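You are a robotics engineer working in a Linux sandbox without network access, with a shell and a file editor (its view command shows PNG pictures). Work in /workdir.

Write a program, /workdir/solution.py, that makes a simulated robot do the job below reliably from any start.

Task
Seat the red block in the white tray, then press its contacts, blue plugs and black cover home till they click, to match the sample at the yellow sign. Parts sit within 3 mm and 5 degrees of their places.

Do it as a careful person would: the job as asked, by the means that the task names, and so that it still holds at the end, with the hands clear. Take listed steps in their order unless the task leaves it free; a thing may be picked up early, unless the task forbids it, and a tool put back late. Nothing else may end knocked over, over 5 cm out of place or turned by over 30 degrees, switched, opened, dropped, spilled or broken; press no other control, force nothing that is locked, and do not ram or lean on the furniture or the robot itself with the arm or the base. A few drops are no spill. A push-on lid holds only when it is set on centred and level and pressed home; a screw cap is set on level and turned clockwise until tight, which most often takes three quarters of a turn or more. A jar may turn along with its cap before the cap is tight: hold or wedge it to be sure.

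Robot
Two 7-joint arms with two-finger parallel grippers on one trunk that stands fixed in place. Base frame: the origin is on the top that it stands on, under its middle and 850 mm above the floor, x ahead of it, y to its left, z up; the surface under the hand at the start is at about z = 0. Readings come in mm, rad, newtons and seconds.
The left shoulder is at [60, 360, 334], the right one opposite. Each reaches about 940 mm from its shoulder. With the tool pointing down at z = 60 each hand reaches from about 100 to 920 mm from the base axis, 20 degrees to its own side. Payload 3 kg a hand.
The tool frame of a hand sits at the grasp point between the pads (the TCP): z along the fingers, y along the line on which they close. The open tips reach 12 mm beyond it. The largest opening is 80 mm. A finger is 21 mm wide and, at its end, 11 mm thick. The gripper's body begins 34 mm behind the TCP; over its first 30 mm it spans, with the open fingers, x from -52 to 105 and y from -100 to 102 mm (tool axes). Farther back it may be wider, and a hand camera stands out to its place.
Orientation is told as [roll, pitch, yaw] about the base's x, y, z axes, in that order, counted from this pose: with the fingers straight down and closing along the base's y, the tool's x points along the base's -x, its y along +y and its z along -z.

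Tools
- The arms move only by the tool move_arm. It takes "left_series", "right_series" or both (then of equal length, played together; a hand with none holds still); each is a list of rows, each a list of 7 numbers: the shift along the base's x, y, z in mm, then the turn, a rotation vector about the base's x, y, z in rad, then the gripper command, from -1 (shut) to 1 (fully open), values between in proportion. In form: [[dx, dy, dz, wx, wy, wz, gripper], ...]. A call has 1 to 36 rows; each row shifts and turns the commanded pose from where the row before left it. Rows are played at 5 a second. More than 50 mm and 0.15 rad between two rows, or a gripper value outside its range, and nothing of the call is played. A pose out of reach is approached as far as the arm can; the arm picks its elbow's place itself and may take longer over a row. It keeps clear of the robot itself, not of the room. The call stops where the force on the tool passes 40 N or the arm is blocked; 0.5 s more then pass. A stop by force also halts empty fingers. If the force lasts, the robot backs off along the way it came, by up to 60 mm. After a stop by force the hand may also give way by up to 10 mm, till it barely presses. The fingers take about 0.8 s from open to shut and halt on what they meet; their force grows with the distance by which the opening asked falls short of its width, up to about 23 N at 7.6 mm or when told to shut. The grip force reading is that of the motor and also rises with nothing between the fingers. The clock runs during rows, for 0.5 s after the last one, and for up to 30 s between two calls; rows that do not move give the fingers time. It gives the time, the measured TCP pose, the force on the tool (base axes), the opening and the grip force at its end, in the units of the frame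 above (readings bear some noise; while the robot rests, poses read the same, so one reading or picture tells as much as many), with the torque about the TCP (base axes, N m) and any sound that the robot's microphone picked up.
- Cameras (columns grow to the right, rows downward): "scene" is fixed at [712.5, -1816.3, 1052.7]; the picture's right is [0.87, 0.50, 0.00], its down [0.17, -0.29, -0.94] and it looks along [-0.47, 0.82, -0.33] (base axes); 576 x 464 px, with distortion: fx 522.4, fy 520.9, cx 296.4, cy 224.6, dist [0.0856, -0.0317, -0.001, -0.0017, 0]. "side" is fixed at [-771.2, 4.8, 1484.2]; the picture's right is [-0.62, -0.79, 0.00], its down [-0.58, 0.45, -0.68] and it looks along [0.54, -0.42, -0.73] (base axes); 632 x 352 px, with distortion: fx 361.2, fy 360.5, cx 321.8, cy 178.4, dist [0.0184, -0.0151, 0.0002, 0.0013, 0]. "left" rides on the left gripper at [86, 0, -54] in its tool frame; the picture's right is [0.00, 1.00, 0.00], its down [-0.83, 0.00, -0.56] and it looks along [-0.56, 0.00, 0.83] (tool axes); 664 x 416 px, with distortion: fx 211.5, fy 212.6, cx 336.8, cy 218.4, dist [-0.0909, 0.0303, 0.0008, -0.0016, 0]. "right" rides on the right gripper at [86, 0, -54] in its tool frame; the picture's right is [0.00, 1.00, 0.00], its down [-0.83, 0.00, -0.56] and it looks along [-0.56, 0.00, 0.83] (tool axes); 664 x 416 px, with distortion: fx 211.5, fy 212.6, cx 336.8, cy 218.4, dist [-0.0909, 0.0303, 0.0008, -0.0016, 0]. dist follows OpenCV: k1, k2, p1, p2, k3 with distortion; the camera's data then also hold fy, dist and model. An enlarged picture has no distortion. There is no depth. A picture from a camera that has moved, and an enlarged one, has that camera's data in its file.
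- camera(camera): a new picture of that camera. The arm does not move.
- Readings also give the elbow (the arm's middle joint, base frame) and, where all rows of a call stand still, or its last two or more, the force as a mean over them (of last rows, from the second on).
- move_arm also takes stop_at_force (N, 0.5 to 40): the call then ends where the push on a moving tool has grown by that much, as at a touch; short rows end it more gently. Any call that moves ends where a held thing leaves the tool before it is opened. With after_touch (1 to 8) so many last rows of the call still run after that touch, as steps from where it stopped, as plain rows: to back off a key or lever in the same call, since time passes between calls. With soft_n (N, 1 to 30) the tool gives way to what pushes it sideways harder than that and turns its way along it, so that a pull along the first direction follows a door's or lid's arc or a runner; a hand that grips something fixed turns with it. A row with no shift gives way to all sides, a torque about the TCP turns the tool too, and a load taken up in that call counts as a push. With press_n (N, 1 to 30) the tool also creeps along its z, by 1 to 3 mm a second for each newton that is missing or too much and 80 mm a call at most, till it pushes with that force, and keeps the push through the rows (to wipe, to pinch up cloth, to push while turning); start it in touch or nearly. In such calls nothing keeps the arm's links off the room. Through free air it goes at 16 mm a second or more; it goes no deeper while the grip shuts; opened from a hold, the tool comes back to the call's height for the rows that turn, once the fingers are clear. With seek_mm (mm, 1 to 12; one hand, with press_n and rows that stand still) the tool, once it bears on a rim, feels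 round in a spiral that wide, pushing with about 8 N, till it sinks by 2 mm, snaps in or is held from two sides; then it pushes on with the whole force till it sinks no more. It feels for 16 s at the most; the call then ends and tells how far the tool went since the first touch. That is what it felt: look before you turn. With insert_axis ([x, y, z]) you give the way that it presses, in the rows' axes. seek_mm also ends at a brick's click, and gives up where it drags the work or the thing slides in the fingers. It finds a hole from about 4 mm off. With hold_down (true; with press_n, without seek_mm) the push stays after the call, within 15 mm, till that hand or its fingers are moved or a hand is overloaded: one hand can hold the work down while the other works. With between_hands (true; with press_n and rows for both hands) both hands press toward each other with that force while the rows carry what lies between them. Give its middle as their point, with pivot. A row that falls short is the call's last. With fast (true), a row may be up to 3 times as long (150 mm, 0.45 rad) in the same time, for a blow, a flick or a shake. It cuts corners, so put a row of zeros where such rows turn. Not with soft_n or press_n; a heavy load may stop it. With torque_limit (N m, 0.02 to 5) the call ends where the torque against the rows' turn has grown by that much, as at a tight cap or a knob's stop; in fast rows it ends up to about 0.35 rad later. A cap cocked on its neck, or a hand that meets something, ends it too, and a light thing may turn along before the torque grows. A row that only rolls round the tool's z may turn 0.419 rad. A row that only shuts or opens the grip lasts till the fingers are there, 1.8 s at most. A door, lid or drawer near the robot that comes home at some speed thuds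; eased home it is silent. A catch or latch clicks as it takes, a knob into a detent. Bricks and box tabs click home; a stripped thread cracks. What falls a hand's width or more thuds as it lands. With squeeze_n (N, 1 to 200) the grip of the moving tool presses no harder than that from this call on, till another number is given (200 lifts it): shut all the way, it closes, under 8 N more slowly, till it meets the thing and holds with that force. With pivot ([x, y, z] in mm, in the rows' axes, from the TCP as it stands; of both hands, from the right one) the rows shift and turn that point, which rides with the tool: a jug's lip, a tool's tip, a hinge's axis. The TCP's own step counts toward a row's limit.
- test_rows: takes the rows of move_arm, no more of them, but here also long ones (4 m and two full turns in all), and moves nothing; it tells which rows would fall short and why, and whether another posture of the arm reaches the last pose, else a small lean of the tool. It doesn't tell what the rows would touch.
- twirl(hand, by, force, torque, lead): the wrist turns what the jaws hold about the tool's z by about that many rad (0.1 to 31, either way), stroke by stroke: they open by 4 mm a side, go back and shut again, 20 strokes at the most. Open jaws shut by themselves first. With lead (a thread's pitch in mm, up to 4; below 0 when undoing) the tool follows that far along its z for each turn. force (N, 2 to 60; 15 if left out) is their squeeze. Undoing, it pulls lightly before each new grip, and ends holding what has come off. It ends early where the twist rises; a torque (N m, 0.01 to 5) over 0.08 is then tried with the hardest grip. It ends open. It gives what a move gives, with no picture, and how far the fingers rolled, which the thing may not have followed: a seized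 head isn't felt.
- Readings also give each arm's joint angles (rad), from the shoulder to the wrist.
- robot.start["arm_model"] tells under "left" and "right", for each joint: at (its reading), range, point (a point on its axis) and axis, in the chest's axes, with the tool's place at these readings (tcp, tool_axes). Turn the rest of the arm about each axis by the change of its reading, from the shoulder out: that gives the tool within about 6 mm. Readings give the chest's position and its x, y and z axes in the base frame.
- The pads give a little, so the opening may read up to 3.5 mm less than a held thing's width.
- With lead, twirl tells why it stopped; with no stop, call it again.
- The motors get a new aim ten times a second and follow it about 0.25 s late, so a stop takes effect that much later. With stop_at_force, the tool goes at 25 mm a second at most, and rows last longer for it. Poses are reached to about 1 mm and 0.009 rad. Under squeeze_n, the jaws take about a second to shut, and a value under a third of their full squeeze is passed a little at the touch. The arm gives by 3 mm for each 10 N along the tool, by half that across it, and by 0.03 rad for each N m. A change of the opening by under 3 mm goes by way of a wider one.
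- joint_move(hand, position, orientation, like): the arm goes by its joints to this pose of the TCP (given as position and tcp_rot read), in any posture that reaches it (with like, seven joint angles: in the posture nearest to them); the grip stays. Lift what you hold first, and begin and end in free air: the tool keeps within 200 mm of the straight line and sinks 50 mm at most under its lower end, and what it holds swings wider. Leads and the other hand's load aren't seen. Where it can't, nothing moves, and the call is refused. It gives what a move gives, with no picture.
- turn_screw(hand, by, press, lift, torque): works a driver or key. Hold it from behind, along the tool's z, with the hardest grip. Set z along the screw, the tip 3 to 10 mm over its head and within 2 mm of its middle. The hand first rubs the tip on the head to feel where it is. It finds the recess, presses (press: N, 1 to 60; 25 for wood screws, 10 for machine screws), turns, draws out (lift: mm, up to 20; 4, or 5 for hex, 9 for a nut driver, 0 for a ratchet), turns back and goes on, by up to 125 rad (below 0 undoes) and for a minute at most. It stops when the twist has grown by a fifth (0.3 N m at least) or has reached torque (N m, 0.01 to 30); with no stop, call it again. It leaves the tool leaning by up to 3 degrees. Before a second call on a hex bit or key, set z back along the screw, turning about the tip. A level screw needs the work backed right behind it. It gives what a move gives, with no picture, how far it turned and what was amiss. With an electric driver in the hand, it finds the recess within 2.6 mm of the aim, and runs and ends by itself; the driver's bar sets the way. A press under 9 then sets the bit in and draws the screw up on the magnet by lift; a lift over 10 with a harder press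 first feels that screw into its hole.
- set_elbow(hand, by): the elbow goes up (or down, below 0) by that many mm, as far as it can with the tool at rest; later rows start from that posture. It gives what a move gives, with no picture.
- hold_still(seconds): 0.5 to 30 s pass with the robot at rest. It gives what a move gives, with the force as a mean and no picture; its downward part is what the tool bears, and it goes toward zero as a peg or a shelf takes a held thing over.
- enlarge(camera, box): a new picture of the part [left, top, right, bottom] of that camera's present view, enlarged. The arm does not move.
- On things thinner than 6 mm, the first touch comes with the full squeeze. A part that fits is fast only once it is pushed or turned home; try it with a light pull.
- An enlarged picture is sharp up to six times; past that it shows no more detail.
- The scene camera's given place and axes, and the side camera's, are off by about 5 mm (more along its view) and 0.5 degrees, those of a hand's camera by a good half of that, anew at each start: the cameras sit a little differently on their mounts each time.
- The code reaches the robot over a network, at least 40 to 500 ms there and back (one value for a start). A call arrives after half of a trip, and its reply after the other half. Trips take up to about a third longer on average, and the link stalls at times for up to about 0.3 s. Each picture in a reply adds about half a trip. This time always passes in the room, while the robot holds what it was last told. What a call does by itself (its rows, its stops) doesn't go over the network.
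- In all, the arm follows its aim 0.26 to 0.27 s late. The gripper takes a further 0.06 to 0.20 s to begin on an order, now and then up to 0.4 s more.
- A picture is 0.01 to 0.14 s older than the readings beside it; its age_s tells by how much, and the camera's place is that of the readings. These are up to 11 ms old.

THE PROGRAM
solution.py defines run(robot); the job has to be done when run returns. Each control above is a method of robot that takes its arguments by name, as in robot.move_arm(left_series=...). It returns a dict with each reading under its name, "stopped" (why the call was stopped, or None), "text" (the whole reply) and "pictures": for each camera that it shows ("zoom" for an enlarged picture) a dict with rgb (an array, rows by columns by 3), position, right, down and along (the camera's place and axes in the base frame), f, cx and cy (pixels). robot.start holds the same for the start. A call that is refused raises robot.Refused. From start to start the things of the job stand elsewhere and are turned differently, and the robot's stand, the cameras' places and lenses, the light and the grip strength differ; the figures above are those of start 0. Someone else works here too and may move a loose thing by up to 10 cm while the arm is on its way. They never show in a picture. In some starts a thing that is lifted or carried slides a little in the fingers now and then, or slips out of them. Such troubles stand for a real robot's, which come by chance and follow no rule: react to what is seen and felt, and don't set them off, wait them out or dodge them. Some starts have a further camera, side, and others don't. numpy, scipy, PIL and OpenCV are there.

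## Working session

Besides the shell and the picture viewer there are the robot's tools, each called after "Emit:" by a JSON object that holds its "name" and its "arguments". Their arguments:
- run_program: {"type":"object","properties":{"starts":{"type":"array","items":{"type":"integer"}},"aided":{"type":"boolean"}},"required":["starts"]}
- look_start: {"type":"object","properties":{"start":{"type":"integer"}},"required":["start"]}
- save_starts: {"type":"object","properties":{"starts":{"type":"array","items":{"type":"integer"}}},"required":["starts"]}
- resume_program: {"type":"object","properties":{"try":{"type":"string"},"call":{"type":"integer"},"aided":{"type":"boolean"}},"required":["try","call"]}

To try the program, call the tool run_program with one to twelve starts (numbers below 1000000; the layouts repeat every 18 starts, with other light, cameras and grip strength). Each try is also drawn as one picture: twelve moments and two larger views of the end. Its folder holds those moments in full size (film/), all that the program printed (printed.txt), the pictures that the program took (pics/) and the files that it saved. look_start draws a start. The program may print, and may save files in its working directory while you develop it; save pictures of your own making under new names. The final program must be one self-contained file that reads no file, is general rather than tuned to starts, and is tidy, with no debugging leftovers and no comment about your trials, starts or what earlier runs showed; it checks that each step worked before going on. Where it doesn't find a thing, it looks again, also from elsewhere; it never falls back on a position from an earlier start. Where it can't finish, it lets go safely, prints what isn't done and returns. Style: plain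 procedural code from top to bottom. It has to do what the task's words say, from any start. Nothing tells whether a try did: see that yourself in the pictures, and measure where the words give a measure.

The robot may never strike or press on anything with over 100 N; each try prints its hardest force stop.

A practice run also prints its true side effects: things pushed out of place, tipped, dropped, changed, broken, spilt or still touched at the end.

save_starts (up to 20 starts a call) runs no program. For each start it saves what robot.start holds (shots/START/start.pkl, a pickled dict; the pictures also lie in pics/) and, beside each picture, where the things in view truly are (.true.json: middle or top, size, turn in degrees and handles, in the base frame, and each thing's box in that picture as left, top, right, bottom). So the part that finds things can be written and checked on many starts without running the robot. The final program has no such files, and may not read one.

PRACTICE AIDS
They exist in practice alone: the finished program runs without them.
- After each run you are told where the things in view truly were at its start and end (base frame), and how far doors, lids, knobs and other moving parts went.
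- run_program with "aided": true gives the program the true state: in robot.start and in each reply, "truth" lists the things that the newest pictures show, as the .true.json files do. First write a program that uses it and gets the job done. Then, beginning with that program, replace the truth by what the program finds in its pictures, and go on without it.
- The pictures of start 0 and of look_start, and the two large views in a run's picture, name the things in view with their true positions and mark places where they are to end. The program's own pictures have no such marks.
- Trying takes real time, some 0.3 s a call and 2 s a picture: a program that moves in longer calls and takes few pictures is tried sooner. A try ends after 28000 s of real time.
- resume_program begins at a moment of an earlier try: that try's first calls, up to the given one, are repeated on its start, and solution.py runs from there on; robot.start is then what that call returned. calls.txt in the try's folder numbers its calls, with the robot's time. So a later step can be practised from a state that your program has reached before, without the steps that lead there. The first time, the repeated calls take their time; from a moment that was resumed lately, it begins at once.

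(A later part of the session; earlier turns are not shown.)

```bash
cd /workdir; cat src/c_pins.py src/d_motion.py
```

```text
def pin_kind(pics, pose, screens=()):
    points = place(pose, [[0, 0, h] for h in np.arange(20, 35, 2.0)])
    gold, blue = hue_at(pics, points, "gold", screens), hue_at(pics, points, "blue", screens)
    return "gold" if gold > 0.25 else "blue" if blue > 0.3 else "silver"


def middle(name, pose):
    return place(pose, [0, 0, (PIN_LENGTH[name] if name in PIN_LENGTH else SIZE[name][2]) / 2])


def without(pic, parts):
    """A copy of the picture in which the edges that belong to these parts are wiped out."""
    wipe = np.zeros(pic["rgb"].shape[:2], np.uint8)
    for name, pose in parts.items():
        width = int(2 + 3 * pic["f"] / np.linalg.norm(pose[0] - pic["pose"][0]))
        for body in thing_boxes(name, pose):
            if local(pic["pose"], corners(body))[:, 2].min() < 20:
                continue
            uv = project(pic, corners(body)).round().astype(int)
            for a, b in BOX_EDGES:
                cv2.line(wipe, uv[a].tolist(), uv[b].tolist(), 1, width)
            if name != "rack":
                cv2.fillConvexPoly(wipe, cv2.convexHull(uv), 1)
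        for uv in project(pic, model_of(name)(pose, None)[0]).clip(-999, 9999).round().astype(int):
            cv2.circle(wipe, uv.tolist(), width // 2 + 1, 1, -1)
    return dict(pic, edges=pic["edges"] * (1 - wipe)[..., None])


def edge_density(pics, grid, heights, taken):
    """For each place of the grid, how clearly all pictures show edges at these heights above it."""
    total, views = np.zeros(grid.shape[:2]), np.zeros(grid.shape[:2])
    for pic in pics:
        blur = 2.5 * pic["f"] / np.linalg.norm(pic["pose"][0] - grid.mean((0, 1)))
        strength = cv2.GaussianBlur(np.linalg.norm(pic["edges"], axis=-1), (0, 0), blur)[..., None]
        seen = in_view(pic, grid[::3, ::3] + max(heights) * EZ, taken).repeat(3, 0).repeat(3, 1)[:len(grid), :len(grid)]
        total += seen * np.mean([np.log(sample(strength, project(pic, grid + h * EZ))[..., 0] + 0.05) for h in heights], 0)
        views += seen
    return np.exp((total - 1.0) / (views + 0.5)) * (views > 1) * (distance_to(taken, grid + 5 * EZ) > 1.5)


def pin_scores(pics, feet, axes):
    axes = np.broadcast_to(axes, feet.shape)
    shown, total = np.sum([support(p, pin_outline("silver", feet, axes, p["pose"][0])) for p in pics], axis=0)
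    return shown / (total + 5.0)


def standing_pins(pics, grid, taken, count):
    density = edge_density(pics, grid, (8.0, 17.0, 26.0, 36.0), taken)
    likely = density > np.sort(density.ravel())[-4000:][0]
    score = np.zeros(density.shape)
    score[likely] = pin_scores(pics, grid[likely], EZ)
    return [(grid[i, j], np.eye(3)) for i, j in peaks(score, count, 5)]


def racked_pin(pics, hole):
    feet = ground_grid(hole, 4.5, 1.5, hole[2]).reshape(-1, 3)
    return feet[np.argmax(pin_scores(pics, feet, EZ))], np.eye(3)


def lying_pin(pics, spot):
    axes = np.array([turn(a, 3.0) @ EX for a in range(0, 360, 10)])[:, None]
    along, across = (g.reshape(-1, 1) for g in np.meshgrid(np.arange(6, 37, 3.0), np.arange(-3, 3.1, 1.5)))
    feet = spot + 6.5 * EZ - along * axes * [1, 1, 0] + across * np.cross(EZ, axes)
    i, j = np.unravel_index(np.argmax(pin_scores(pics, feet, axes)), feet.shape[:2])
    return feet[i, j], swing(EZ, axes[i, 0])


def settle_pin(pics, pose, screens):
    """The kind, pose and quality of the pin that fits best near this pose."""
    spread = (3, 3, 3, 5, 5, 0.01) if tilt(pose) > 45 else (3, 3, 1, 4, 4, 0.01)
    for reaches in ((2.5, 1.5), (1, 0.7)):
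        kind = pin_kind(pics, pose, screens)
        pose = fit(pics, model_of(kind), pose, spread, reaches, screens)
    return kind, pose, quality(pics, model_of(kind), pose, screens)


def find_pins(pics, centre, half, parts, count, guesses):
    """The pins within this square, as (kind, pose, quality), the surest first."""
    taken = boxes_of(parts.items()) + trunk_boxes()
    pics = [without(pic, parts) for pic in pics]
    grid = ground_grid(centre, half, np.clip(half / 80, 1.2, 2.0), 0.0)
    poses = guesses + standing_pins(pics, grid, taken, count)
    if "rack" in parts:
        poses += [racked_pin(pics, hole) for hole in place(parts["rack"], RACK_HOLES) if np.abs(hole - centre)[:2].max() < half]
    poses += [lying_pin(pics, grid[i, j]) for i, j in peaks(edge_density(pics, grid, (5.0,), taken), count // 2, 7)]
    pins, found = [], []
    for kind, pose, _ in sorted((settle_pin(pics, pose, taken) for pose in poses), key=lambda pin: -pin[2]):
        score = quality(pics, model_of(kind), pose, taken + found)
        if score > 0.1 and distance_to(found, middle(kind, pose)) > 3:
            pins.append((kind, pose, score))
            found += [(body[0], body[1] + 1.5) for body in thing_boxes(kind, pose)]
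    return pins


# ---------------------------------------------------------------- moving

class Trouble(Exception):
    """A step did not work out."""


def note(cell, reply):
    cell.now.update({key: value for key, value in reply.items() if key != "pictures"})
    cell.clicks += reply["text"].count("snap")
    return reply


def tool_pose(cell, hand):
    rotation = Rotation.from_euler("xyz", cell.now[hand + "_tcp_rot"]).as_matrix() @ TOOL_DOWN
    return np.array(cell.now[hand + "_position"], float), rotation


def tool_at(position, yaw, pitch=0.0):
    return np.array(position, float), turn(yaw, pitch) @ TOOL_DOWN


def at_height(pose, z):
    return shifted(pose, max(z - pose[0][2], 0.0) * EZ)


def to_polar(hand, pose):
    """A tool pose as seen from the shoulder: radius, bearing, height, lean (two numbers), twist of the wrist."""
    way = pose[0] - SHOULDER[hand]
    rotation = turn(-heading(way)) @ pose[1] @ TOOL_DOWN
    lean = swing(EZ, rotation[:, 2])
    twist = wrap(heading((lean.T @ rotation)[:, 0]) - EASY_YAW[hand])
    return np.array([np.hypot(*way[:2]), heading(way), way[2], *Rotation.from_matrix(lean).as_rotvec(degrees=True)[:2], twist])


def from_polar(hand, polar):
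    radius, bearing, height, lean_x, lean_y, twist = polar
    lean = Rotation.from_rotvec([lean_x, lean_y, 0], degrees=True).as_matrix()
    return (SHOULDER[hand] + turn(bearing) @ [radius, 0, height],
            turn(bearing) @ lean @ turn(twist + EASY_YAW[hand]) @ TOOL_DOWN)


def strain(hand, pose):
    """How near a pose is to the limits of the elbow and the wrist; above 1 it is beyond them."""
    _, bearing, _, lean_x, _, twist = polar = to_polar(hand, pose)
    inward = from_polar(hand, np.r_[polar[:5], -EASY_YAW[hand]])[1][:, 0]
    wrist = pose[0] - 210 * pose[1][:, 2] + 88 * inward
    stretch = np.linalg.norm(wrist - SHOULDER[hand])
    return max(abs(stretch - 462) / 232, (abs(twist) + 0.5 * abs(lean_x)) / 155)


def glide(hand, start, goal, step=44.0):
    """The poses after the start on the way to the goal, on an arc about the shoulder."""
    a, b = to_polar(hand, start), to_polar(hand, goal)
    by = b - a
    length = np.linalg.norm([by[0], np.radians(by[1]) * max(a[0], b[0]), by[2]])
    swept = np.hypot(by[1] + by[5], np.hypot(by[3], by[4]) + 0.5 * abs(by[1]) * (np.abs([a[3:5], b[3:5]]).max() > 5))
    count = int(np.ceil(max(length / step, swept / 7.5, 1e-3)))
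    return [from_polar(hand, a + t * by) for t in np.linspace(0, 1, count + 1)[1:]]


def rows_for(cell, hand, poses):
    grip = cell.opening[hand] / 40.0 - 1.0
    return [[*map(float, b[0] - a[0]), *map(float, Rotation.from_matrix(b[1] @ a[1].T).as_rotvec()), float(grip)]
            for a, b in zip([cell.aimed[hand]] + poses, poses)]


def play(cell, hand, poses, **options):
    """Moves through these poses and tells whether the move was stopped.

    The arm's play is mostly random, so the next move makes up for only a part of what this one missed.
    """
    rows = rows_for(cell, hand, poses)
    for first in range(0, len(rows), 36):
        stopped = note(cell, cell.robot.move_arm(**{hand + "_series": rows[first:first + 36]}, **options))["stopped"]
        if stopped:
            break
    tool = tool_pose(cell, hand)
    missed = stopped or np.linalg.norm(tool[0] - poses[-1][0]) > 4 or angle_between(tool[1][:, 0], poses[-1][1][:, 0]) > 2
    cell.aimed[hand] = tool if missed else blend(poses[-1], tool, 0.4)
    if hand in cell.load and cell.now[hand + "_width"] < cell.load[hand].width - 2.5:
        cell.lost = load_pose(cell, hand)[0]
        del cell.load[hand]
        raise Trouble("it slipped out of the fingers")
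    return bool(stopped)


def move(cell, hand, goal, step=44.0, **options):
    return play(cell, hand, glide(hand, cell.aimed[hand], goal, step), **options)


def nudge(cell, hand, by, step=44.0, **options):
    return move(cell, hand, shifted(cell.aimed[hand], by), step, **options)


def set_fingers(cell, hand, opening):
    cell.opening[hand] = min(opening, 80.0)
    play(cell, hand, [cell.aimed[hand]])
    return cell.now[hand + "_width"]


def load_pose(cell, hand):
    return compose(tool_pose(cell, hand), cell.load[hand].pose)


def obstacles(cell, but=None):
    things = list(cell.parts.items()) + [pin[:2] for pin in cell.pins if pin[2] > 0.15] + seated_pins(cell)
    return boxes_of([thing for thing in things if thing[1] is not but])


def seated_pins(cell):
    return [(kind, hole_pose(cell, hole, -SHANK)) for hole, kind in cell.seated.items()]


def hole_pose(cell, hole, height):
    return compose(cell.parts["block"], (HOLES[hole] + height * EZ, np.eye(3)))


def load_boxes(cell, hand, tool):
    return thing_boxes(cell.load[hand].name, compose(tool, cell.load[hand].pose)) if hand in cell.load else []


def hand_shape(cell, hand):
    bodies = finger_boxes(ORIGIN, max(cell.opening[hand], cell.now[hand + "_width"])) + palm_boxes(ORIGIN)
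    return shape_of(bodies + load_boxes(cell, hand, ORIGIN), 12.0)


def route(cell, hand, goal):
    """The lowest way up, across and down to the goal that keeps the hand and its load clear of all things."""
    start, shape = cell.aimed[hand], hand_shape(cell, hand)
    things = obstacles(cell) + [CLUTTER]
    for z in np.arange(min(start[0][2], goal[0][2]), 450, 8.0):
        up, over = at_height(start, z), at_height(goal, z)
        if all(gap(shape, pose, things) > 12 for pose in [up] + glide(hand, up, over, 16.0)[::-1]):
            break
    poses = glide(hand, start, up) + [up] if up[0][2] > start[0][2] else []
    poses += glide(hand, up, over)
    return poses + [over] + glide(hand, over, goal) if over[0][2] > goal[0][2] else poses


def way_to(cell, hand, goal, then=()):
    """The route to the goal, or None unless it and the poses that are to follow are in reach."""
    if max(strain(hand, pose) for pose in (goal, *then)) > 1:
        return None
    poses = route(cell, hand, goal)
    trial = poses + [pose for a, b in zip((goal, *then), then) for pose in glide(hand, a, b)]
    rows = rows_for(cell, hand, trial[::-1][::len(trial) // 36 + 1][::-1])
    return None if "fall short" in cell.robot.test_rows(**{hand + "_series": rows})["text"] else poses


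def travel(cell, hand, goal, then=()):
    """Goes to the goal if it can, and tells whether it did."""
    poses = way_to(cell, hand, goal, then)
    if poses and play(cell, hand, poses):
        raise Trouble("the arm was stopped on its way")
    return bool(poses) and np.linalg.norm(tool_pose(cell, hand)[0] - goal[0]) < 15


def rest(cell, hand):
    goal = tool_at(REST[hand], heading(REST[hand] - SHOULDER[hand]) + EASY_YAW[hand])
    if np.linalg.norm(tool_pose(cell, hand)[0] - goal[0]) > 40:
        play(cell, hand, route(cell, hand, goal))


def ranked(cell, options, touching, room=0.8):
    """Of the options (cost, hand, tool pose, opening), those with room for the hand, the best first."""
    queue, fingers, palm = [], {}, shape_of(palm_boxes(ORIGIN), 8.0)
    for index, (cost, hand, pose, opening) in enumerate(options):
        effort = max(strain(hand, pose), strain(hand, at_height(pose, 115.0)))
        turning = abs(to_polar(hand, pose)[5] - to_polar(hand, tool_pose(cell, hand))[5])
        if effort < 1:
            heapq.heappush(queue, (cost + 3 * effort ** 4 + turning / 120 + 3 * (hand != cell.hand), index, False))
    refused = []
    while queue:
        cost, index, measured = heapq.heappop(queue)
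        _, hand, pose, opening = options[index]
        if not measured:
            if opening not in fingers:
                fingers[opening] = shape_of(finger_boxes(ORIGIN, opening), 4.0)
            tips, body = gap(fingers[opening], pose, obstacles(cell, touching)), gap(palm, pose, obstacles(cell) + [TABLE])
            if tips > room and body > 2.5 and place(pose, fingers[opening][1])[:, 2].min() > 0.5:
                heapq.heappush(queue, (cost + 0.6 * max(0, 8 - tips) + 0.25 * max(0, 18 - body), index, True))
        elif not any(other == hand and np.abs(pose[1] - rotation).max() < 0.19 for other, rotation in refused):
            yield hand, pose, opening
            refused.append((hand, pose[1]))
```

```bash
cd /workdir; cat src/e_look.py
```

```text
# ---------------------------------------------------------------- looking

def camera_pose(picture):
    axes = np.stack([picture["right"], picture["down"], picture["along"]], axis=1)
    return np.array(picture["position"], float), Rotation.from_matrix(axes).as_matrix()


def note_mount(cell, hand, picture):
    """Adds a picture's pose to the running mean of where the camera sits on the tool."""
    cell.photos[hand] += 1
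    mount = compose(inverse(tool_pose(cell, hand)), camera_pose(picture))
    cell.mount[hand] = blend(cell.mount.get(hand, mount), mount, 1 / cell.photos[hand])


def photograph(cell, hand, points):
    """An enlarged picture of the part of the hand camera's view that holds these points."""
    lens = cell.robot.start["pictures"][hand]
    rays = local(compose(tool_pose(cell, hand), cell.mount[hand]), points)
    rays = (rays[:, :2] / np.maximum(rays[:, 2:], 1.0)).clip(-1.5, 1.5)
    uv = rays * (1 + lens["dist"][0] * (rays ** 2).sum(1, keepdims=True).clip(0, 1)) * lens["f"] + [lens["cx"], lens["cy"]]
    size = np.array(lens["rgb"].shape[1::-1])
    low, high = np.clip(uv.min(0), 0, size - 40), np.clip(uv.max(0), 40, size)
    shot = cell.robot.enlarge(camera=hand, box=[int(round(v)) for v in (*low, *high)])["pictures"]["zoom"]
    note_mount(cell, hand, shot)
    given, rgb = camera_pose(shot), shot["rgb"].astype(np.float32)
    tool = compose(given, inverse(cell.mount[hand]))
    screens = finger_boxes(tool, cell.now[hand + "_width"]) + palm_boxes(tool)[:1]
    sharpness = shot["f"] / np.linalg.norm(np.mean(points, axis=0) - given[0])
    return {"rgb": rgb, "edges": edge_field(rgb, max(1.1, 0.6 * sharpness)), "f": shot["f"],
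            "centre": np.array([shot["cx"], shot["cy"]]), "given": given, "tool": tool, "screens": screens,
            "load": [(body[0], body[1] + 2.0) for body in load_boxes(cell, hand, tool)],
            "pose": compose(given, cell.correction.get(hand, ORIGIN))}


def around(pose, x, y, low, high):
    return corners(box(pose, (-x, -y, low), (x, y, high)))


def view_pose(cell, hand, target, yaw, pitch, distance):
    """The tool pose from which the camera has the target in the middle of its free view."""
    tool = tool_at(np.zeros(3), yaw, pitch)
    eye = compose(tool, cell.mount[hand])
    return shifted(tool, target - eye[0] - distance * unit(eye[1] @ [0, -0.25, 1]))


def look_from(cell, hand, poses, points, count):
    """Pictures of these points from the first few of the poses that are clear, in reach and well apart."""
    pics = []
    for pose in poses:
        if len(pics) == count:
            break
        fresh = not near_any(place(pose, cell.mount[hand][0]), [pic["given"][0] for pic in pics], 85)
        if fresh and gap(hand_shape(cell, hand), pose, obstacles(cell)) > 20 and travel(cell, hand, pose):
            pics.append(photograph(cell, hand, points))
    return pics


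def close_views(cell, hand, spot):
    """Tool poses from which the camera sees this spot from close by, the handiest first."""
    tool, parts, views = tool_pose(cell, hand), boxes_of(cell.parts.items()), []
    yaw = heading(spot - SHOULDER[hand]) + EASY_YAW[hand] + to_polar(hand, tool)[5]
    for twist, pitch, back, side in itertools.product(range(-135, 181, 45), (0, -20, 20), (90, 30, 140), (60, -60, 0, 130, -130)):
        eye = spot + turn(yaw + twist) @ [-back, side, 175.0]
        pose = tool_at(np.zeros(3), yaw + twist, pitch)
        pose = shifted(pose, eye - place(pose, cell.mount[hand][0]))
        x, y, z = local(compose(pose, cell.mount[hand]), spot)
        fingers = [(body[0], body[1] + 6) for body in finger_boxes(pose, cell.opening[hand])]
        if abs(x) < z and -0.6 * z < y < 0.4 * z and not blocked(parts + fingers, eye, spot):
            turning = abs(to_polar(hand, pose)[5] - to_polar(hand, tool)[5])
            views.append((turning / 90 + abs(pitch) / 15 + abs(np.hypot(back, side) - 110) / 25
                          + 3 * strain(hand, pose) ** 4 + np.linalg.norm(pose[0] - tool[0]) / 1000, pose))
    return [pose for _, pose in sorted(views, key=lambda view: view[0]) if strain(hand, pose) < 0.97]


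def inspect(cell, spot, points):
    """Two close pictures of these points, from different sides."""
    for hand in (cell.hand, OTHER[cell.hand]):
        use_hand(cell, hand)
        pics = look_from(cell, hand, close_views(cell, hand, spot), points, 2)
        if len(pics) == 2:
            return pics
    return []


def views_of(cell, hand, target, angles):
    easy = heading(target - SHOULDER[hand]) + EASY_YAW[hand]
    return [view_pose(cell, hand, target, easy + yaw, pitch, distance) for yaw, pitch, distance in angles]


def mark_position(pic, pose, mark):
    """Where the picture shows the tray's yellow dot (mark 0) or the recess of one of its screws."""
    radius, step = (4.5, 0.15) if mark == 0 else (1.4, 0.15)
    grid = place(pose, ground_grid(TRAY_MARKS[mark], 2 * radius + 2.4, step, TRAY_MARKS[mark][2]))
    rgb = sample(pic["rgb"], project(pic, grid))
    signal = rgb[..., :2].mean(-1) - rgb[..., 2] if mark == 0 else -rgb.mean(-1)
    r = np.linalg.norm(ground_grid((0, 0), round(1.8 * radius / step) * step, step, 0.0), axis=-1)
    disc, near = np.clip((radius - r) / 0.5 + 0.5, 0, 1), r < 1.6 * radius
    score = cv2.matchTemplate(signal, ((disc - disc[near].mean()) * near).astype(np.float32), cv2.TM_CCORR)
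    top = np.maximum(score - (score.max() - 0.1 * np.ptp(score)), 0)
    i, j = np.array(ndimage.center_of_mass(top)) + len(r) // 2
    return project(pic, sample(grid.astype(np.float32), np.array([j, i])))


def calibrate(cell, hand):
    """Finds how the hand's camera really sits on its mount, from the tray's marks seen from several sides."""
    centre = place(cell.parts["tray"], [0, 0, 24])
    angles = [(-100, 0, 200), (0, 30, 220), (100, 0, 190), (10, 0, 170), (-55, 10, 220), (55, 10, 220), (-20, 15, 260)]
    pics = look_from(cell, hand, views_of(cell, hand, centre, angles), around(cell.parts["tray"], 84, 56, 24, 24), 4)
    screens = boxes_of(seated_pins(cell) + [part for part in cell.parts.items() if part[0] == "block"])
    seen = []
    for pic in pics:
        tray = find_part([pic], "tray", centre, 90, screens=screens)
        if tray is not None:
            tray = fit([pic], model_of("tray"), tray, (3, 3, 5, 1, 1, 2), (1.5, 1, 0.7), screens)
            shown = in_view(pic, place(tray, TRAY_MARKS), screens)
            seen += [(pic, mark, mark_position(pic, tray, mark)) for mark in np.flatnonzero(shown)]

    def unpack(x):
        return (x[:3], Rotation.from_rotvec(x[3:6] / 1000).as_matrix()), flat_pose(*x[6:])

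    def misses(x):
        correction, tray = unpack(x)
        marks = place(tray, TRAY_MARKS)
        errors = [(project(dict(pic, pose=compose(pic["given"], correction)), marks[mark]) - uv)
                  * np.linalg.norm(marks[mark] - pic["given"][0]) / pic["f"] for pic, mark, uv in seen]
        return np.r_[np.ravel(errors), x[:3] / 30, x[3:6] / 50, x[8] / 3]

    x = np.r_[np.zeros(6), centre[:2], 0, heading(cell.parts["tray"][1][:, 0])]
    for loss in ("soft_l1", "cauchy"):
        x = least_squares(misses, x, loss=loss, f_scale=0.2).x
    if (np.linalg.norm(misses(x)[:-7].reshape(-1, 2), axis=1) < 0.5).sum() < 10:
        raise Trouble("the tray's marks were not seen well enough to check the camera")
    cell.correction[hand], cell.parts["tray"] = unpack(x)


def use_hand(cell, hand):
    rest(cell, OTHER[hand])
    cell.hand = hand
    if hand not in cell.correction:
        calibrate(cell, hand)


def note_part(cell, name, pose):
    cell.parts[name] = pose
    if name == "block" and cell.joined:
        cell.parts["tray"] = shifted(pose, -POCKET_FLOOR * EZ)


def find_parts(cell, pics, names, centre, half):
    for name in names:
        pair = ("tray", "block") if cell.joined and name == "block" else (name,)
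        others = [part for part in cell.parts.items() if part[0] not in pair]
        pose = find_part(pics, name, centre, half, boxes_of(others), POCKET_FLOOR * (len(pair) - 1))
        if pose is not None:
            note_part(cell, name, pose)


def get_bearings(cell):
    """Finds the sample, the tray and the block from high above the table."""
    rest(cell, "left")
    wanted = ("sample", "tray", "block")
    for x, y, yaw in ((400, -50, 45), (400, 150, 45), (450, -300, 0), (550, -50, 20), (330, -100, 90)):
        spot = flat_pose(x, y, 0, yaw)
        for pic in look_from(cell, "right", [view_pose(cell, "right", spot[0], yaw, 14, 480)], around(spot, 260, 470, 0, 0), 1):
            find_parts(cell, [pic], wanted, spot[0], 430)
        if all(name in cell.parts for name in wanted):
            cell.area = work_area(cell)
            return calibrate(cell, "right")
    raise Trouble("not found: " + ", ".join(name for name in wanted if name not in cell.parts))


def overlook(cell, area, half, height, count):
    """Pictures of a patch of the table from places round it; each call uses other places."""
    cell.surveys += 1
    hand, poses = cell.hand, []
    area = min((area, compose(area, flat_pose(0, 0, 0, 180))),
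               key=lambda frame: abs(to_polar(hand, tool_at(frame[0], heading(frame[1][:, 0])))[5]))
    for angle in 47.0 * cell.surveys + np.array([0, 180, 90, 270, 45, 225, 135, 315]):
        offset = turn(angle) @ EX * [0.25, 0.45, 0] * height + height * EZ
        tool = tool_at(np.zeros(3), heading(area[1][:, 0]), 19 + np.degrees(np.arctan2(offset[0], height)))
        poses.append(shifted(tool, place(area, offset) - place(tool, cell.mount[hand][0])))
    pics = look_from(cell, hand, poses, around(area, *half, 0, 40), count)
    return pics if len(pics) > 1 else []


def note_pins(cell, pics, centre, half, count, least):
    """Replaces what is known of the loose pins in this square by what the pictures show."""
    known = [pose for kind, pose, _ in cell.pins if np.abs(middle(kind, pose) - centre)[:2].max() < half]
    found = [(kind, pose, score) for kind, pose, score in find_pins(pics, centre, half, cell.parts, count, known)
             if score > (SURE if near_any(middle(kind, pose), cell.empty, 10) else least)]
    fresh = [middle(*pin[:2]) for pin in found]
    cell.pins = found + [pin for pin in cell.pins if np.abs(middle(*pin[:2]) - centre)[:2].max() > half - 12
                         and not near_any(middle(*pin[:2]), fresh, 10)]


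def near_any(point, others, distance):
    return any(np.linalg.norm(point - other) < distance for other in others)


def work_area(cell):
    """A frame in the middle of the table's used part, with y along the row of parts and x away from the robot."""
    row = cell.parts["sample"][0] - cell.parts["block"][0]
    centre, across = cell.parts["block"][0] + 0.45 * row, unit(np.cross(row, EZ))
    across *= np.sign(across @ centre)
    return flat_pose(*(centre - 40 * across)[:2], 0, heading(across))


def missing_parts(cell):
    held = [load.name for load in cell.load.values()]
    return [name for name in ("block", "cover") if name not in cell.parts and name not in held]


def survey(cell):
    """Looks for the parts and pins anew, over the whole work area at once."""
    use_hand(cell, "right")
    pics = overlook(cell, cell.area, (210, 330), 390, 4)
    if pics:
        held = [load.name for load in cell.load.values()] + ["sample"] + ["tray"] * cell.joined
        find_parts(cell, pics, [name for name in SIZE if name not in held], cell.area[0], 360)
        note_pins(cell, pics, cell.area[0], 290, 24, 0.1)


def search_patch(cell, spot):
    """Looks more closely round one spot, also for parts that do not lie flat."""
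    pics = overlook(cell, (spot * [1, 1, 0], cell.area[1]), (130, 150), 290, 3)
    if pics:
        find_parts(cell, pics, missing_parts(cell), spot, 190)
        for name in missing_parts(cell):
            pose = find_propped_part(pics, name, spot, cell.parts["sample"])
            if pose is not None:
                cell.parts[name] = pose
        note_pins(cell, pics, spot, 135, 14, 0.15)


def search(cell, round_):
    """Looks where something was lost; else over the whole work area, at once or patch by patch in turn."""
    if cell.lost is not None:
        spot, cell.lost = cell.lost, None
        search_patch(cell, spot)
    elif round_ % 3 < 2:
        survey(cell)
    else:
        for x, y in ((-120, 230), (-120, 0), (-120, -230), (120, -230), (120, 0), (120, 230)):
            search_patch(cell, place(cell.area, [x, y, 0]))


def read_sample(cell):
    """Notes the kind of pin in each hole of the sample."""
    pose = cell.parts["sample"]
    target, front = place(pose, [0, 0, 50]), heading(pose[1][:, 1])
    for hand in ("right", "left"):
        use_hand(cell, hand)
        poses = [view_pose(cell, hand, target, front + yaw, pitch, 220) for yaw, pitch in (
            (180, 34), (100, 0), (-100, 0), (60, 0), (-60, 0), (0, 0), (140, 20), (-140, 20))]
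        pics = look_from(cell, hand, poses, around(pose, 78, 48, 24, 66), 2)
        pose = find_part(pics, "sample", target, 90) if pics else None
        if pose is not None:
            cell.parts["sample"] = pose
            sign = thing_boxes("sample", pose)[-1:]
            cell.pattern = [pin_kind(pics, compose(pose, (hole + 4.5 * EZ, np.eye(3))), sign) for hole in HOLES]
            return
        pose = cell.parts["sample"]
    raise Trouble("the sample could not be read")
```

```bash
cd /workdir; cat src/f_skills.py
```

```text
# ---------------------------------------------------------------- picking up

def tip_depth(pitch):
    """How far below the TCP the lowest corner of the fingers lies."""
    return 12.0 * np.cos(np.radians(pitch)) + 10.5 * abs(np.sin(np.radians(pitch)))


def upright(pose, point, share=1.0):
    """The pose after it has been turned about one of its points towards the vertical."""
    rotation = blend(pose, (pose[0], swing(pose[1][:, 2], EZ) @ pose[1]), share)[1]
    return place(pose, point) - rotation @ point, rotation


def part_grasps(name, pose):
    shares, lifts = ((0, 0.5, 1), (0, 4)) if tilt(pose) > 4 or pose[0][2] > 4 else ((0,), (0,))
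    for share, lift, yaw, x, pitch, opening in itertools.product(
            shares, lifts, (0, 180), (0, -12, 12, -24, 24), (0, -15, 15), (68, 58)):
        frame = upright(pose, np.array([x, 0, 17.0]), share)
        tool = compose(frame, tool_at((x, 0, FINGERTIPS_AT[name] + lift + tip_depth(pitch)), yaw, pitch))
        askew = abs(90 - angle_between(tool[1][:, 1], pose[1][:, 2]))
        if askew < 13 and angle_between(tool[1][:, 2], -pose[1][:, 2]) < 25:
            yield abs(x) / 8 + abs(pitch) / 4 + (opening < 60) + 3 * share + lift / 2 + askew / 5, tool, opening


def pin_grasps(kind, pose):
    if tilt(pose) > 45:
        spot = place(pose, [0, 0, 4.0])
        for opening in (24, 16, 11):
            yield 8 - opening / 3, tool_at([*spot[:2], max(13.3, spot[2] + 7)], heading(pose[1][:, 2])), opening
        return
    frame = pose if tilt(pose) > 3 else upright(pose, np.array([0, 0, 26.0]))
    for yaw, pitch, opening in itertools.product(range(0, 360, 15), range(-36, 37, 12), (22, 14)):
        tool = compose(frame, tool_at((0, 0, FINGERTIPS_AT[kind] + tip_depth(pitch)), yaw, pitch))
        yield abs(pitch) / 8 + 1.5 * (opening < 20), tool, opening


def later_strain(cell, hand, name, held):
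    """The cost of setting the block into the tray when it is held like this."""
    if name != "block":
        return 0.0
    effort = strain(hand, compose(shifted(cell.parts["tray"], POCKET_FLOOR * EZ), inverse(held)))
    return 3 * effort ** 4 + 50 * (effort > 0.97)


def hover_over(cell, name, pose):
    """Brings the handiest hand just above a thing, and gives that hand and its pose for the grip."""
    options = [(cost + later_strain(cell, hand, name, compose(inverse(tool), pose)), hand, tool, opening)
               for cost, tool, opening in (pin_grasps if name in PIN_LENGTH else part_grasps)(name, pose) for hand in SHOULDER]
    for hand, tool, opening in ranked(cell, options, pose):
        use_hand(cell, hand)
        cell.opening[hand] = opening
        back = -tool[1][:, 2] if name in SIZE else EZ if tilt(pose) > 45 else pose[1][:, 2]
        if travel(cell, hand, at_height(shifted(tool, 29 * back), HOVER_HEIGHT), [tool]):
            return hand, tool
    raise Trouble("there is no room to take it")


def take(cell, name, pose, pics):
    """Grips a thing that these pictures show, after a last look at it, and gives the hand that holds it."""
    hand, tool = hover_over(cell, name, pose)
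    cell.pins = [pin for pin in cell.pins if pin[1] is not pose]
    cell.parts.pop(name, None)
    model, bodies = model_of(name), thing_boxes(name, pose)
    last = photograph(cell, hand, np.concatenate([corners(body, 8.0) for body in bodies]))
    found = fit(pics + [last], model, pose, (1.5, 1.5, 1, 2, 2, 0.01 if name in PIN_LENGTH else 2), (1.5, 1, 0.7))
    if quality([last], model, fit([last], model, found, (1, 1, 0.01, 0.01, 0.01, 0.01), (1, 0.7))) < 0.25:
        cell.lost = pose[0]
        raise Trouble("it is no longer where it was")
    tool = shifted(tool, (middle(name, found) - middle(name, pose)) * [1, 1, 0])
    if move(cell, hand, tool, 8.0, stop_at_force=4.0) and tool_pose(cell, hand)[0][2] > tool[0][2] + 2.5:
        cell.lost = pose[0]
        raise Trouble("the fingers touched something on their way down")
    if name in PIN_LENGTH and tilt(found) < 3:
        found = upright(found, np.array([0, 0, 21.0]))
    close_on(cell, hand, name, found, found[0])
    return hand


def close_on(cell, hand, name, pose, home):
    """Shuts the fingers on a thing and notes how the pads have lined it up between them."""
    position, rotation = compose(inverse(tool_pose(cell, hand)), pose)
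    if name in PIN_LENGTH:
        side = unit(EY - rotation[1, 2] * rotation[:, 2])
        rotation = np.stack([np.cross(side, rotation[:, 2]), side, rotation[:, 2]], axis=1)
        width = 2 * (SHANK_RADIUS if rotation[2, 2] > -0.5 else PIN_RADIUS[name])
    else:
        width = SIZE[name][1]
    opening, measured = cell.opening[hand], set_fingers(cell, hand, 0.0)
    if not width - 3.5 < measured < width + 1.5:
        set_fingers(cell, hand, opening)
        cell.lost = home
        raise Trouble("the fingers did not close on it")
    lined = swing(rotation[:, 1], np.sign(rotation[1, 1]) * EY)
    cell.load[hand] = SimpleNamespace(name=name, pose=(lined @ position * [1, 0, 1], lined @ rotation), width=measured, home=home)


def release(cell, hand, by):
    set_fingers(cell, hand, cell.load.pop(hand).width + by)


def fetch_part(cell, name):
    for round_ in range(6):
        if name not in cell.parts:
            search(cell, round_)
            continue
        expected = cell.parts[name]
        pics = inspect(cell, place(expected, [0, 0, SIZE[name][2] + 2]), around(expected, 72, 62, 0, 40))
        spread = (5, 5, 0.5, 0.01, 0.01, 5) if tilt(expected) < 1 and abs(expected[0][2]) < 3 else (5, 5, 3, 4, 4, 5)
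        pose = best_part(pics, name, [expected], spread, ()) if pics else None
        if pose is None:
            cell.lost = cell.parts.pop(name)[0]
        else:
            cell.parts[name] = pose
            note_pins(cell, pics, pose[0], 62, 8, SURE)
            return take(cell, name, pose, pics)
    raise Trouble("it was not found")


def fetch_pin(cell, kind):
    round_ = 0
    while round_ < 6:
        choice = [pin for pin in cell.pins if pin[0] == kind and pin[2] > (0.2 if round_ < 2 else 0.1)]
        if not choice or cell.lost is not None:
            round_ += cell.lost is None
            search(cell, round_ - 1)
            continue
        expected = max(choice, key=lambda pin: min(pin[2], 0.5) - 0.1 * (tilt(pin[1]) > 45))
        spot = middle(kind, expected[1])
        pics = inspect(cell, spot, around((spot, np.eye(3)), 42, 42, -spot[2], 46 - spot[2]))
        if pics:
            note_pins(cell, pics, spot, 40, 6, SURE)
            for name, pose, _ in cell.pins:
                if name == kind and np.linalg.norm(middle(kind, pose) - spot) < 25:
                    return take(cell, kind, pose, pics)
        cell.pins = [pin for pin in cell.pins if pin is not expected]
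        cell.empty.append(spot)
    raise Trouble("no more of them were found")


def measure_load(cell, hand, pic, across, along, lean):
    """Measures how the load has slid and turned in the plane of the pads, by at most these amounts."""
    load, pic = cell.load[hand], dict(pic, load=[])
    model, best = model_of(load.name), compose(pic["tool"], load.pose)
    for ranges in (zip((across, along, lean), (1.5, 1.5, 4.0)), zip(np.minimum((across, along, lean), (1, 1, 2)), (0.5, 0.5, 1.0))):
        steps = [np.arange(-(limit // step), limit // step + 1) * step for limit, step in ranges]
        options = [compose(best, (np.array([x, 0, z]), turn(0, a))) for x, z, a in itertools.product(*steps)]
        best = max(options, key=lambda pose: quality([pic], model, pose))
    spread = (0.15 + across / 4, 0.7, 0.15 + along / 4, 1, 0.3 + lean / 6, 0.01 if load.name in PIN_LENGTH else 1)
    best = fit([pic], model, best, spread, (1.0, 0.7, 0.5, 0.4))
    if quality([pic], model, best) < 0.25:
        return False
    load.pose = compose(inverse(pic["tool"]), best)
    return True


def hand_over(cell, giver):
    """The hand that has taken a lying pin by its shank offers its head to the other hand."""
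    taker, load, side = OTHER[giver], cell.load[giver], 1 if giver == "right" else -1
    if taker not in cell.correction:
        use_hand(cell, taker)
    rest(cell, taker)
    if not travel(cell, giver, tool_at(MEETING, 90 * side, -45)):
        raise Trouble("the hands could not meet")
    pin, facing = load_pose(cell, giver), tool_at(MEETING, -90 * side, -45)[1]
    cell.opening[taker] = 22.0

    def grip_pose(back):
        return place(pin, [0, 0, FINGERTIPS_AT[load.name] + 12 + back]), swing(-facing[:, 2], pin[1][:, 2]) @ facing

    if not travel(cell, taker, grip_pose(130), [grip_pose(0)]):
        raise Trouble("the hands could not meet")
    pics = []
    for back, aside in ((70, 50), (45, 0)):
        move(cell, taker, shifted(grip_pose(back), aside * EX))
        pics.append(photograph(cell, taker, around(pin, 25, 25, -5, 50)))
    screens = finger_boxes(tool_pose(cell, giver), load.width)
    pin = fit(pics, model_of(load.name), pin, (3, 3, 3, 6, 6, 0.01), (4, 3, 2, 1, 0.7), screens)
    try:
        if move(cell, taker, grip_pose(0), 8.0, stop_at_force=4.0):
            raise Trouble("the hands touched each other")
        close_on(cell, taker, load.name, pin, load.home)
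    except Trouble:
        move(cell, taker, grip_pose(130))
        raise
    release(cell, giver, 12.0)
    nudge(cell, giver, -90 * tool_pose(cell, giver)[1][:, 2])
    use_hand(cell, taker)
    return taker


# ---------------------------------------------------------------- assembling

def holder(cell):
    return next(iter(cell.load), None)


def aim(cell, hand, target):
    """The tool pose that brings the load to the target pose."""
    return compose(target, inverse(cell.load[hand].pose))


def lower(cell, hand, goal, step, force):
    """Lowers the tool towards the goal till it meets this force, and gives the height that is left."""
    move(cell, hand, shifted(goal, -0.4 * force * EZ * (force > 5)), step, stop_at_force=force)
    return tool_pose(cell, hand)[0][2] - goal[0][2]


def refit_base(cell, pic, name):
    """Measures the tray, or the block in it, once more."""
    screens, model = boxes_of(seated_pins(cell)), model_of(name)
    pose = fit([pic], model, cell.parts[name], (3, 3, 0.1, 0.01, 0.01, 2), (2.5, 1.5, 1, 0.6, 0.5), screens)
    if quality([pic], model, pose, screens) < 0.4:
        survey(cell)
        raise Trouble("the tray is no longer where it was")
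    note_part(cell, name, pose)


def bring_over(cell, hand, base, height, yaws):
    """Carries the block or the cover over its seat, measures both, and gives the pose of the seat."""
    use_hand(cell, hand)
    name = cell.load[hand].name
    options = [(0.0, hand, aim(cell, hand, compose(cell.parts[base], flat_pose(0, 0, height + 9, yaw))), 58) for yaw in yaws]
    for _, tool, _ in ranked(cell, options, cell.parts[base], -1.0):
        back = unit(tool[1][:, 0] * [-1, -1, 0])
        if travel(cell, hand, shifted(tool, 45 * back + 60 * EZ), [shifted(tool, 40 * EZ), tool]):
            break
    else:
        put_down(cell, hand)
        raise Trouble("its seat is out of reach with this grip")
    yaw = 180 * (compose(tool, cell.load[hand].pose)[1][:, 0] @ cell.parts[base][1][:, 0] < 0)
    refit_base(cell, photograph(cell, hand, around(cell.parts[base], 76, 48, 24, 24)), base)
    seat = compose(cell.parts[base], flat_pose(0, 0, height, yaw))
    if not travel(cell, hand, aim(cell, hand, shifted(seat, 50 * EZ))):
        raise Trouble("the hand did not get there")
    top = SIZE[name][2]
    if not measure_load(cell, hand, photograph(cell, hand, around(load_pose(cell, hand), 58, 27, top - 8, top)), 6, 12, 20):
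        raise Trouble("it was not seen well in the fingers")
    return seat


def seat_block(cell):
    hand = holder(cell) or fetch_part(cell, "block")
    seat = bring_over(cell, hand, "tray", POCKET_FLOOR, [0])
    for _ in range(3):
        lower(cell, hand, aim(cell, hand, shifted(seat, 13 * EZ)), 8.0, 5.0)
        if lower(cell, hand, aim(cell, hand, seat), 2.0, 7.0) < 3.5:
            break
    else:
        raise Trouble("it did not go into the pocket")
    release(cell, hand, 9.0)
    cell.parts["block"] = seat
    pics = inspect(cell, place(seat, [0, 0, 26]), around(seat, 76, 48, 9, 24))
    found = best_part(pics, "block", [seat], (3, 3, 3, 3, 3, 3), ()) if pics else None
    if found is None or np.abs(place(found, HOLES) - place(seat, HOLES)).max() > 2.5:
        cell.lost = cell.parts.pop("block")[0]
        raise Trouble("it does not sit flat in the tray")
    cell.joined = True
    note_part(cell, "block", flat_pose(*found[0][:2], seat[0][2], heading(found[1][:, 0])))


def line_up_pin(cell, hand, hole):
    """Brings the pin over its hole and gives a picture of both."""
    use_hand(cell, hand)
    seat = hole_pose(cell, hole, -SHANK)
    options = [(0.0, hand, aim(cell, hand, compose(seat, flat_pose(0, 0, 0, yaw))), 13) for yaw in range(0, 360, 15)]
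    if not any(travel(cell, hand, shifted(tool, 56 * EZ), [tool]) for _, tool, _ in ranked(cell, options, cell.parts["block"], -1.5)):
        put_down(cell, hand)
        raise Trouble("its hole is out of reach with this grip")
    pic = photograph(cell, hand, np.r_[around(cell.parts["block"], 54, 27, 24, 24), around(load_pose(cell, hand), 10, 10, -12, 35)])
    refit_base(cell, pic, "block")
    return pic


def enter_hole(cell, hand, hole):
    """Lowers the pin a little way into its hole, and gives the tool's pose for pressing it home."""
    load, pic = cell.load[hand], line_up_pin(cell, hand, hole)
    if not (measure_load(cell, hand, pic, 0, 12, 0) or measure_load(cell, hand, pic, 9, 12, 28)):
        raise Trouble("it was not seen well in the fingers")
    measured = load.pose
    for aside in (0, 0, 2.5, -2.5):
        pin = upright(load_pose(cell, hand), np.zeros(3))
        tool = aim(cell, hand, (hole_pose(cell, hole, 0.0)[0] + aside * pin[1][:, 0], pin[1]))
        if lower(cell, hand, shifted(tool, 4 * EZ), 8.0, 4.0) < 2:
            lower(cell, hand, shifted(tool, -6 * EZ), 1.5, 3.5)
        height = load_pose(cell, hand)[0][2] - hole_pose(cell, hole, 0.0)[0][2]
        if height < -3.5:
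            return shifted(tool, -SHANK * EZ)
        load.pose = compose(load.pose, (-(height + 0.5) * EZ, np.eye(3)))
        nudge(cell, hand, 15 * EZ)
        measure_load(cell, hand, photograph(cell, hand, around(load_pose(cell, hand), 12, 12, -8, 42)), 9, 1, 28)
    load.pose = measured
    raise Trouble("it did not go into its hole")


def press(cell, hand, top, opening, force):
    """Presses down with the fingertips at this pose, and gives the height at which they came to rest above it."""
    options = [(0.0, hand, compose(top, tool_at(12 * EZ, yaw)), opening) for yaw in (0, 180)]
    cell.opening[hand] = opening
    for _, tool, _ in sorted(options, key=lambda option: strain(hand, option[2])):
        if travel(cell, hand, shifted(tool, 25 * EZ), [tool]):
            height = lower(cell, hand, tool, 3.0, force)
            nudge(cell, hand, 35 * EZ)
            return height
    raise Trouble("it is out of reach for pressing")


def seat_pin(cell, hole, kind):
    if hole in cell.seated:
        return press_pin(cell, cell.hand, hole)
    hand = holder(cell) or fetch_pin(cell, kind)
    if cell.load[hand].pose[1][2, 2] > -0.5:
        hand = hand_over(cell, hand)
    tool, clicks = enter_hole(cell, hand, hole), cell.clicks
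    left = lower(cell, hand, shifted(tool, -2 * EZ), 2.5, 16.0)
    if cell.clicks == clicks and left > 10:
        raise Trouble("it jammed in its hole")
    release(cell, hand, 6.0)
    cell.seated[hole] = kind
    nudge(cell, hand, 40 * EZ)
    if cell.clicks == clicks:
        press_pin(cell, hand, hole)


def press_pin(cell, hand, hole):
    clicks = cell.clicks
    head = compose(hole_pose(cell, hole, PIN_LENGTH[cell.seated[hole]] - SHANK), flat_pose(0, 0, 0, 0))
    height = press(cell, hand, head, 0.0, 22.0)
    if height < -4:
        del cell.seated[hole]
        cell.lost = head[0]
        raise Trouble("it is not in its hole")
    if cell.clicks == clicks and height > 1.2:
        raise Trouble("it did not click home")


def seat_cover(cell):
    if not cell.covered:
        hand = holder(cell) or fetch_part(cell, "cover")
        seat = bring_over(cell, hand, "block", COVER_SEAT - POCKET_FLOOR, [0, 180])
        for _ in range(3):
            lower(cell, hand, aim(cell, hand, shifted(seat, 27 * EZ)), 8.0, 5.0)
            if lower(cell, hand, aim(cell, hand, shifted(seat, 10 * EZ)), 2.0, 4.0) < 5:
                break
        else:
            raise Trouble("it did not go over the pins")
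        release(cell, hand, 9.0)
        cell.parts["cover"], cell.covered = seat, True
        nudge(cell, hand, 35 * EZ)
    seat, clicks = cell.parts["cover"], cell.clicks
    for x in (0, -30, 30):
        height = press(cell, cell.hand, compose(seat, flat_pose(x, 0, SIZE["cover"][2], 0)), 38.0, 30.0)
        if cell.clicks > clicks and height < 1.5:
            break
    pics = inspect(cell, place(seat, [0, 0, 22]), around(seat, 76, 48, -4, 37))
    found = best_part(pics, "cover", [seat], (3, 3, 3, 3, 3, 3), boxes_of(seated_pins(cell))) if pics else None
    if found is None or np.abs(place(found, HOLES) - place(seat, HOLES)).max() > 2.0:
        raise Trouble("it does not sit flat on the block")


def put_down(cell, hand):
    """Sets the load down gently where it was taken from, or else where the hand is."""
    load, pose = cell.load[hand], load_pose(cell, hand)
    if load.pose[1][2, 2] > -0.5:
        goal = tool_at([*load.home[:2], HOVER_HEIGHT], heading(load.home - SHOULDER[hand]) + EASY_YAW[hand])
    else:
        goal = aim(cell, hand, (load.home + 15 * EZ, upright(pose, np.zeros(3))[1]))
    travel(cell, hand, goal)
    nudge(cell, hand, -(load_pose(cell, hand)[0][2] + 2) * EZ, 3.0, stop_at_force=3.5)
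    cell.lost = load_pose(cell, hand)[0]
    release(cell, hand, 12.0)


# ---------------------------------------------------------------- the job

def persist(cell, what, step, *arguments):
    """Tries a step till it works, a few times at the most, and tells whether it did."""
    for _ in range(6):
        try:
            step(cell, *arguments)
            return True
        except (Trouble, cell.robot.Refused) as trouble:
            print(f"{what}: {trouble}")
    return False


def tidy_up(cell):
    for hand in list(cell.load):
        put_down(cell, hand)
    for hand in SHOULDER:
        rest(cell, hand)


def run(robot):
    cell = SimpleNamespace(
        robot=robot, now={}, aimed={}, opening={hand: 80.0 for hand in SHOULDER}, hand="right", load={}, clicks=0,
        mount={}, photos={hand: 0 for hand in SHOULDER}, correction={}, area=None, surveys=0, lost=None, empty=[],
        parts={}, pins=[], pattern=[], seated={}, joined=False, covered=False)
    note(cell, robot.start)
    for hand in SHOULDER:
        cell.aimed[hand] = tool_pose(cell, hand)
        note_mount(cell, hand, robot.start["pictures"][hand])
    steps = [("block", seat_block), ("cover", seat_cover)]
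    if all(persist(cell, "looking", step) for step in (get_bearings, survey, read_sample)):
        order = sorted(range(len(HOLES)), key=lambda hole: cell.pattern[hole] == "blue")
        steps[1:1] = [(f"{cell.pattern[hole]} pin {hole + 1}", seat_pin, hole, cell.pattern[hole]) for hole in order]
        while steps and persist(cell, *steps[0]):
            del steps[0]
    else:
        steps.insert(1, ("contacts and plugs",))
    persist(cell, "clearing the hands", tidy_up)
    print("Not done: " + ", ".join(step[0] for step in steps) if steps else "Done.")
```

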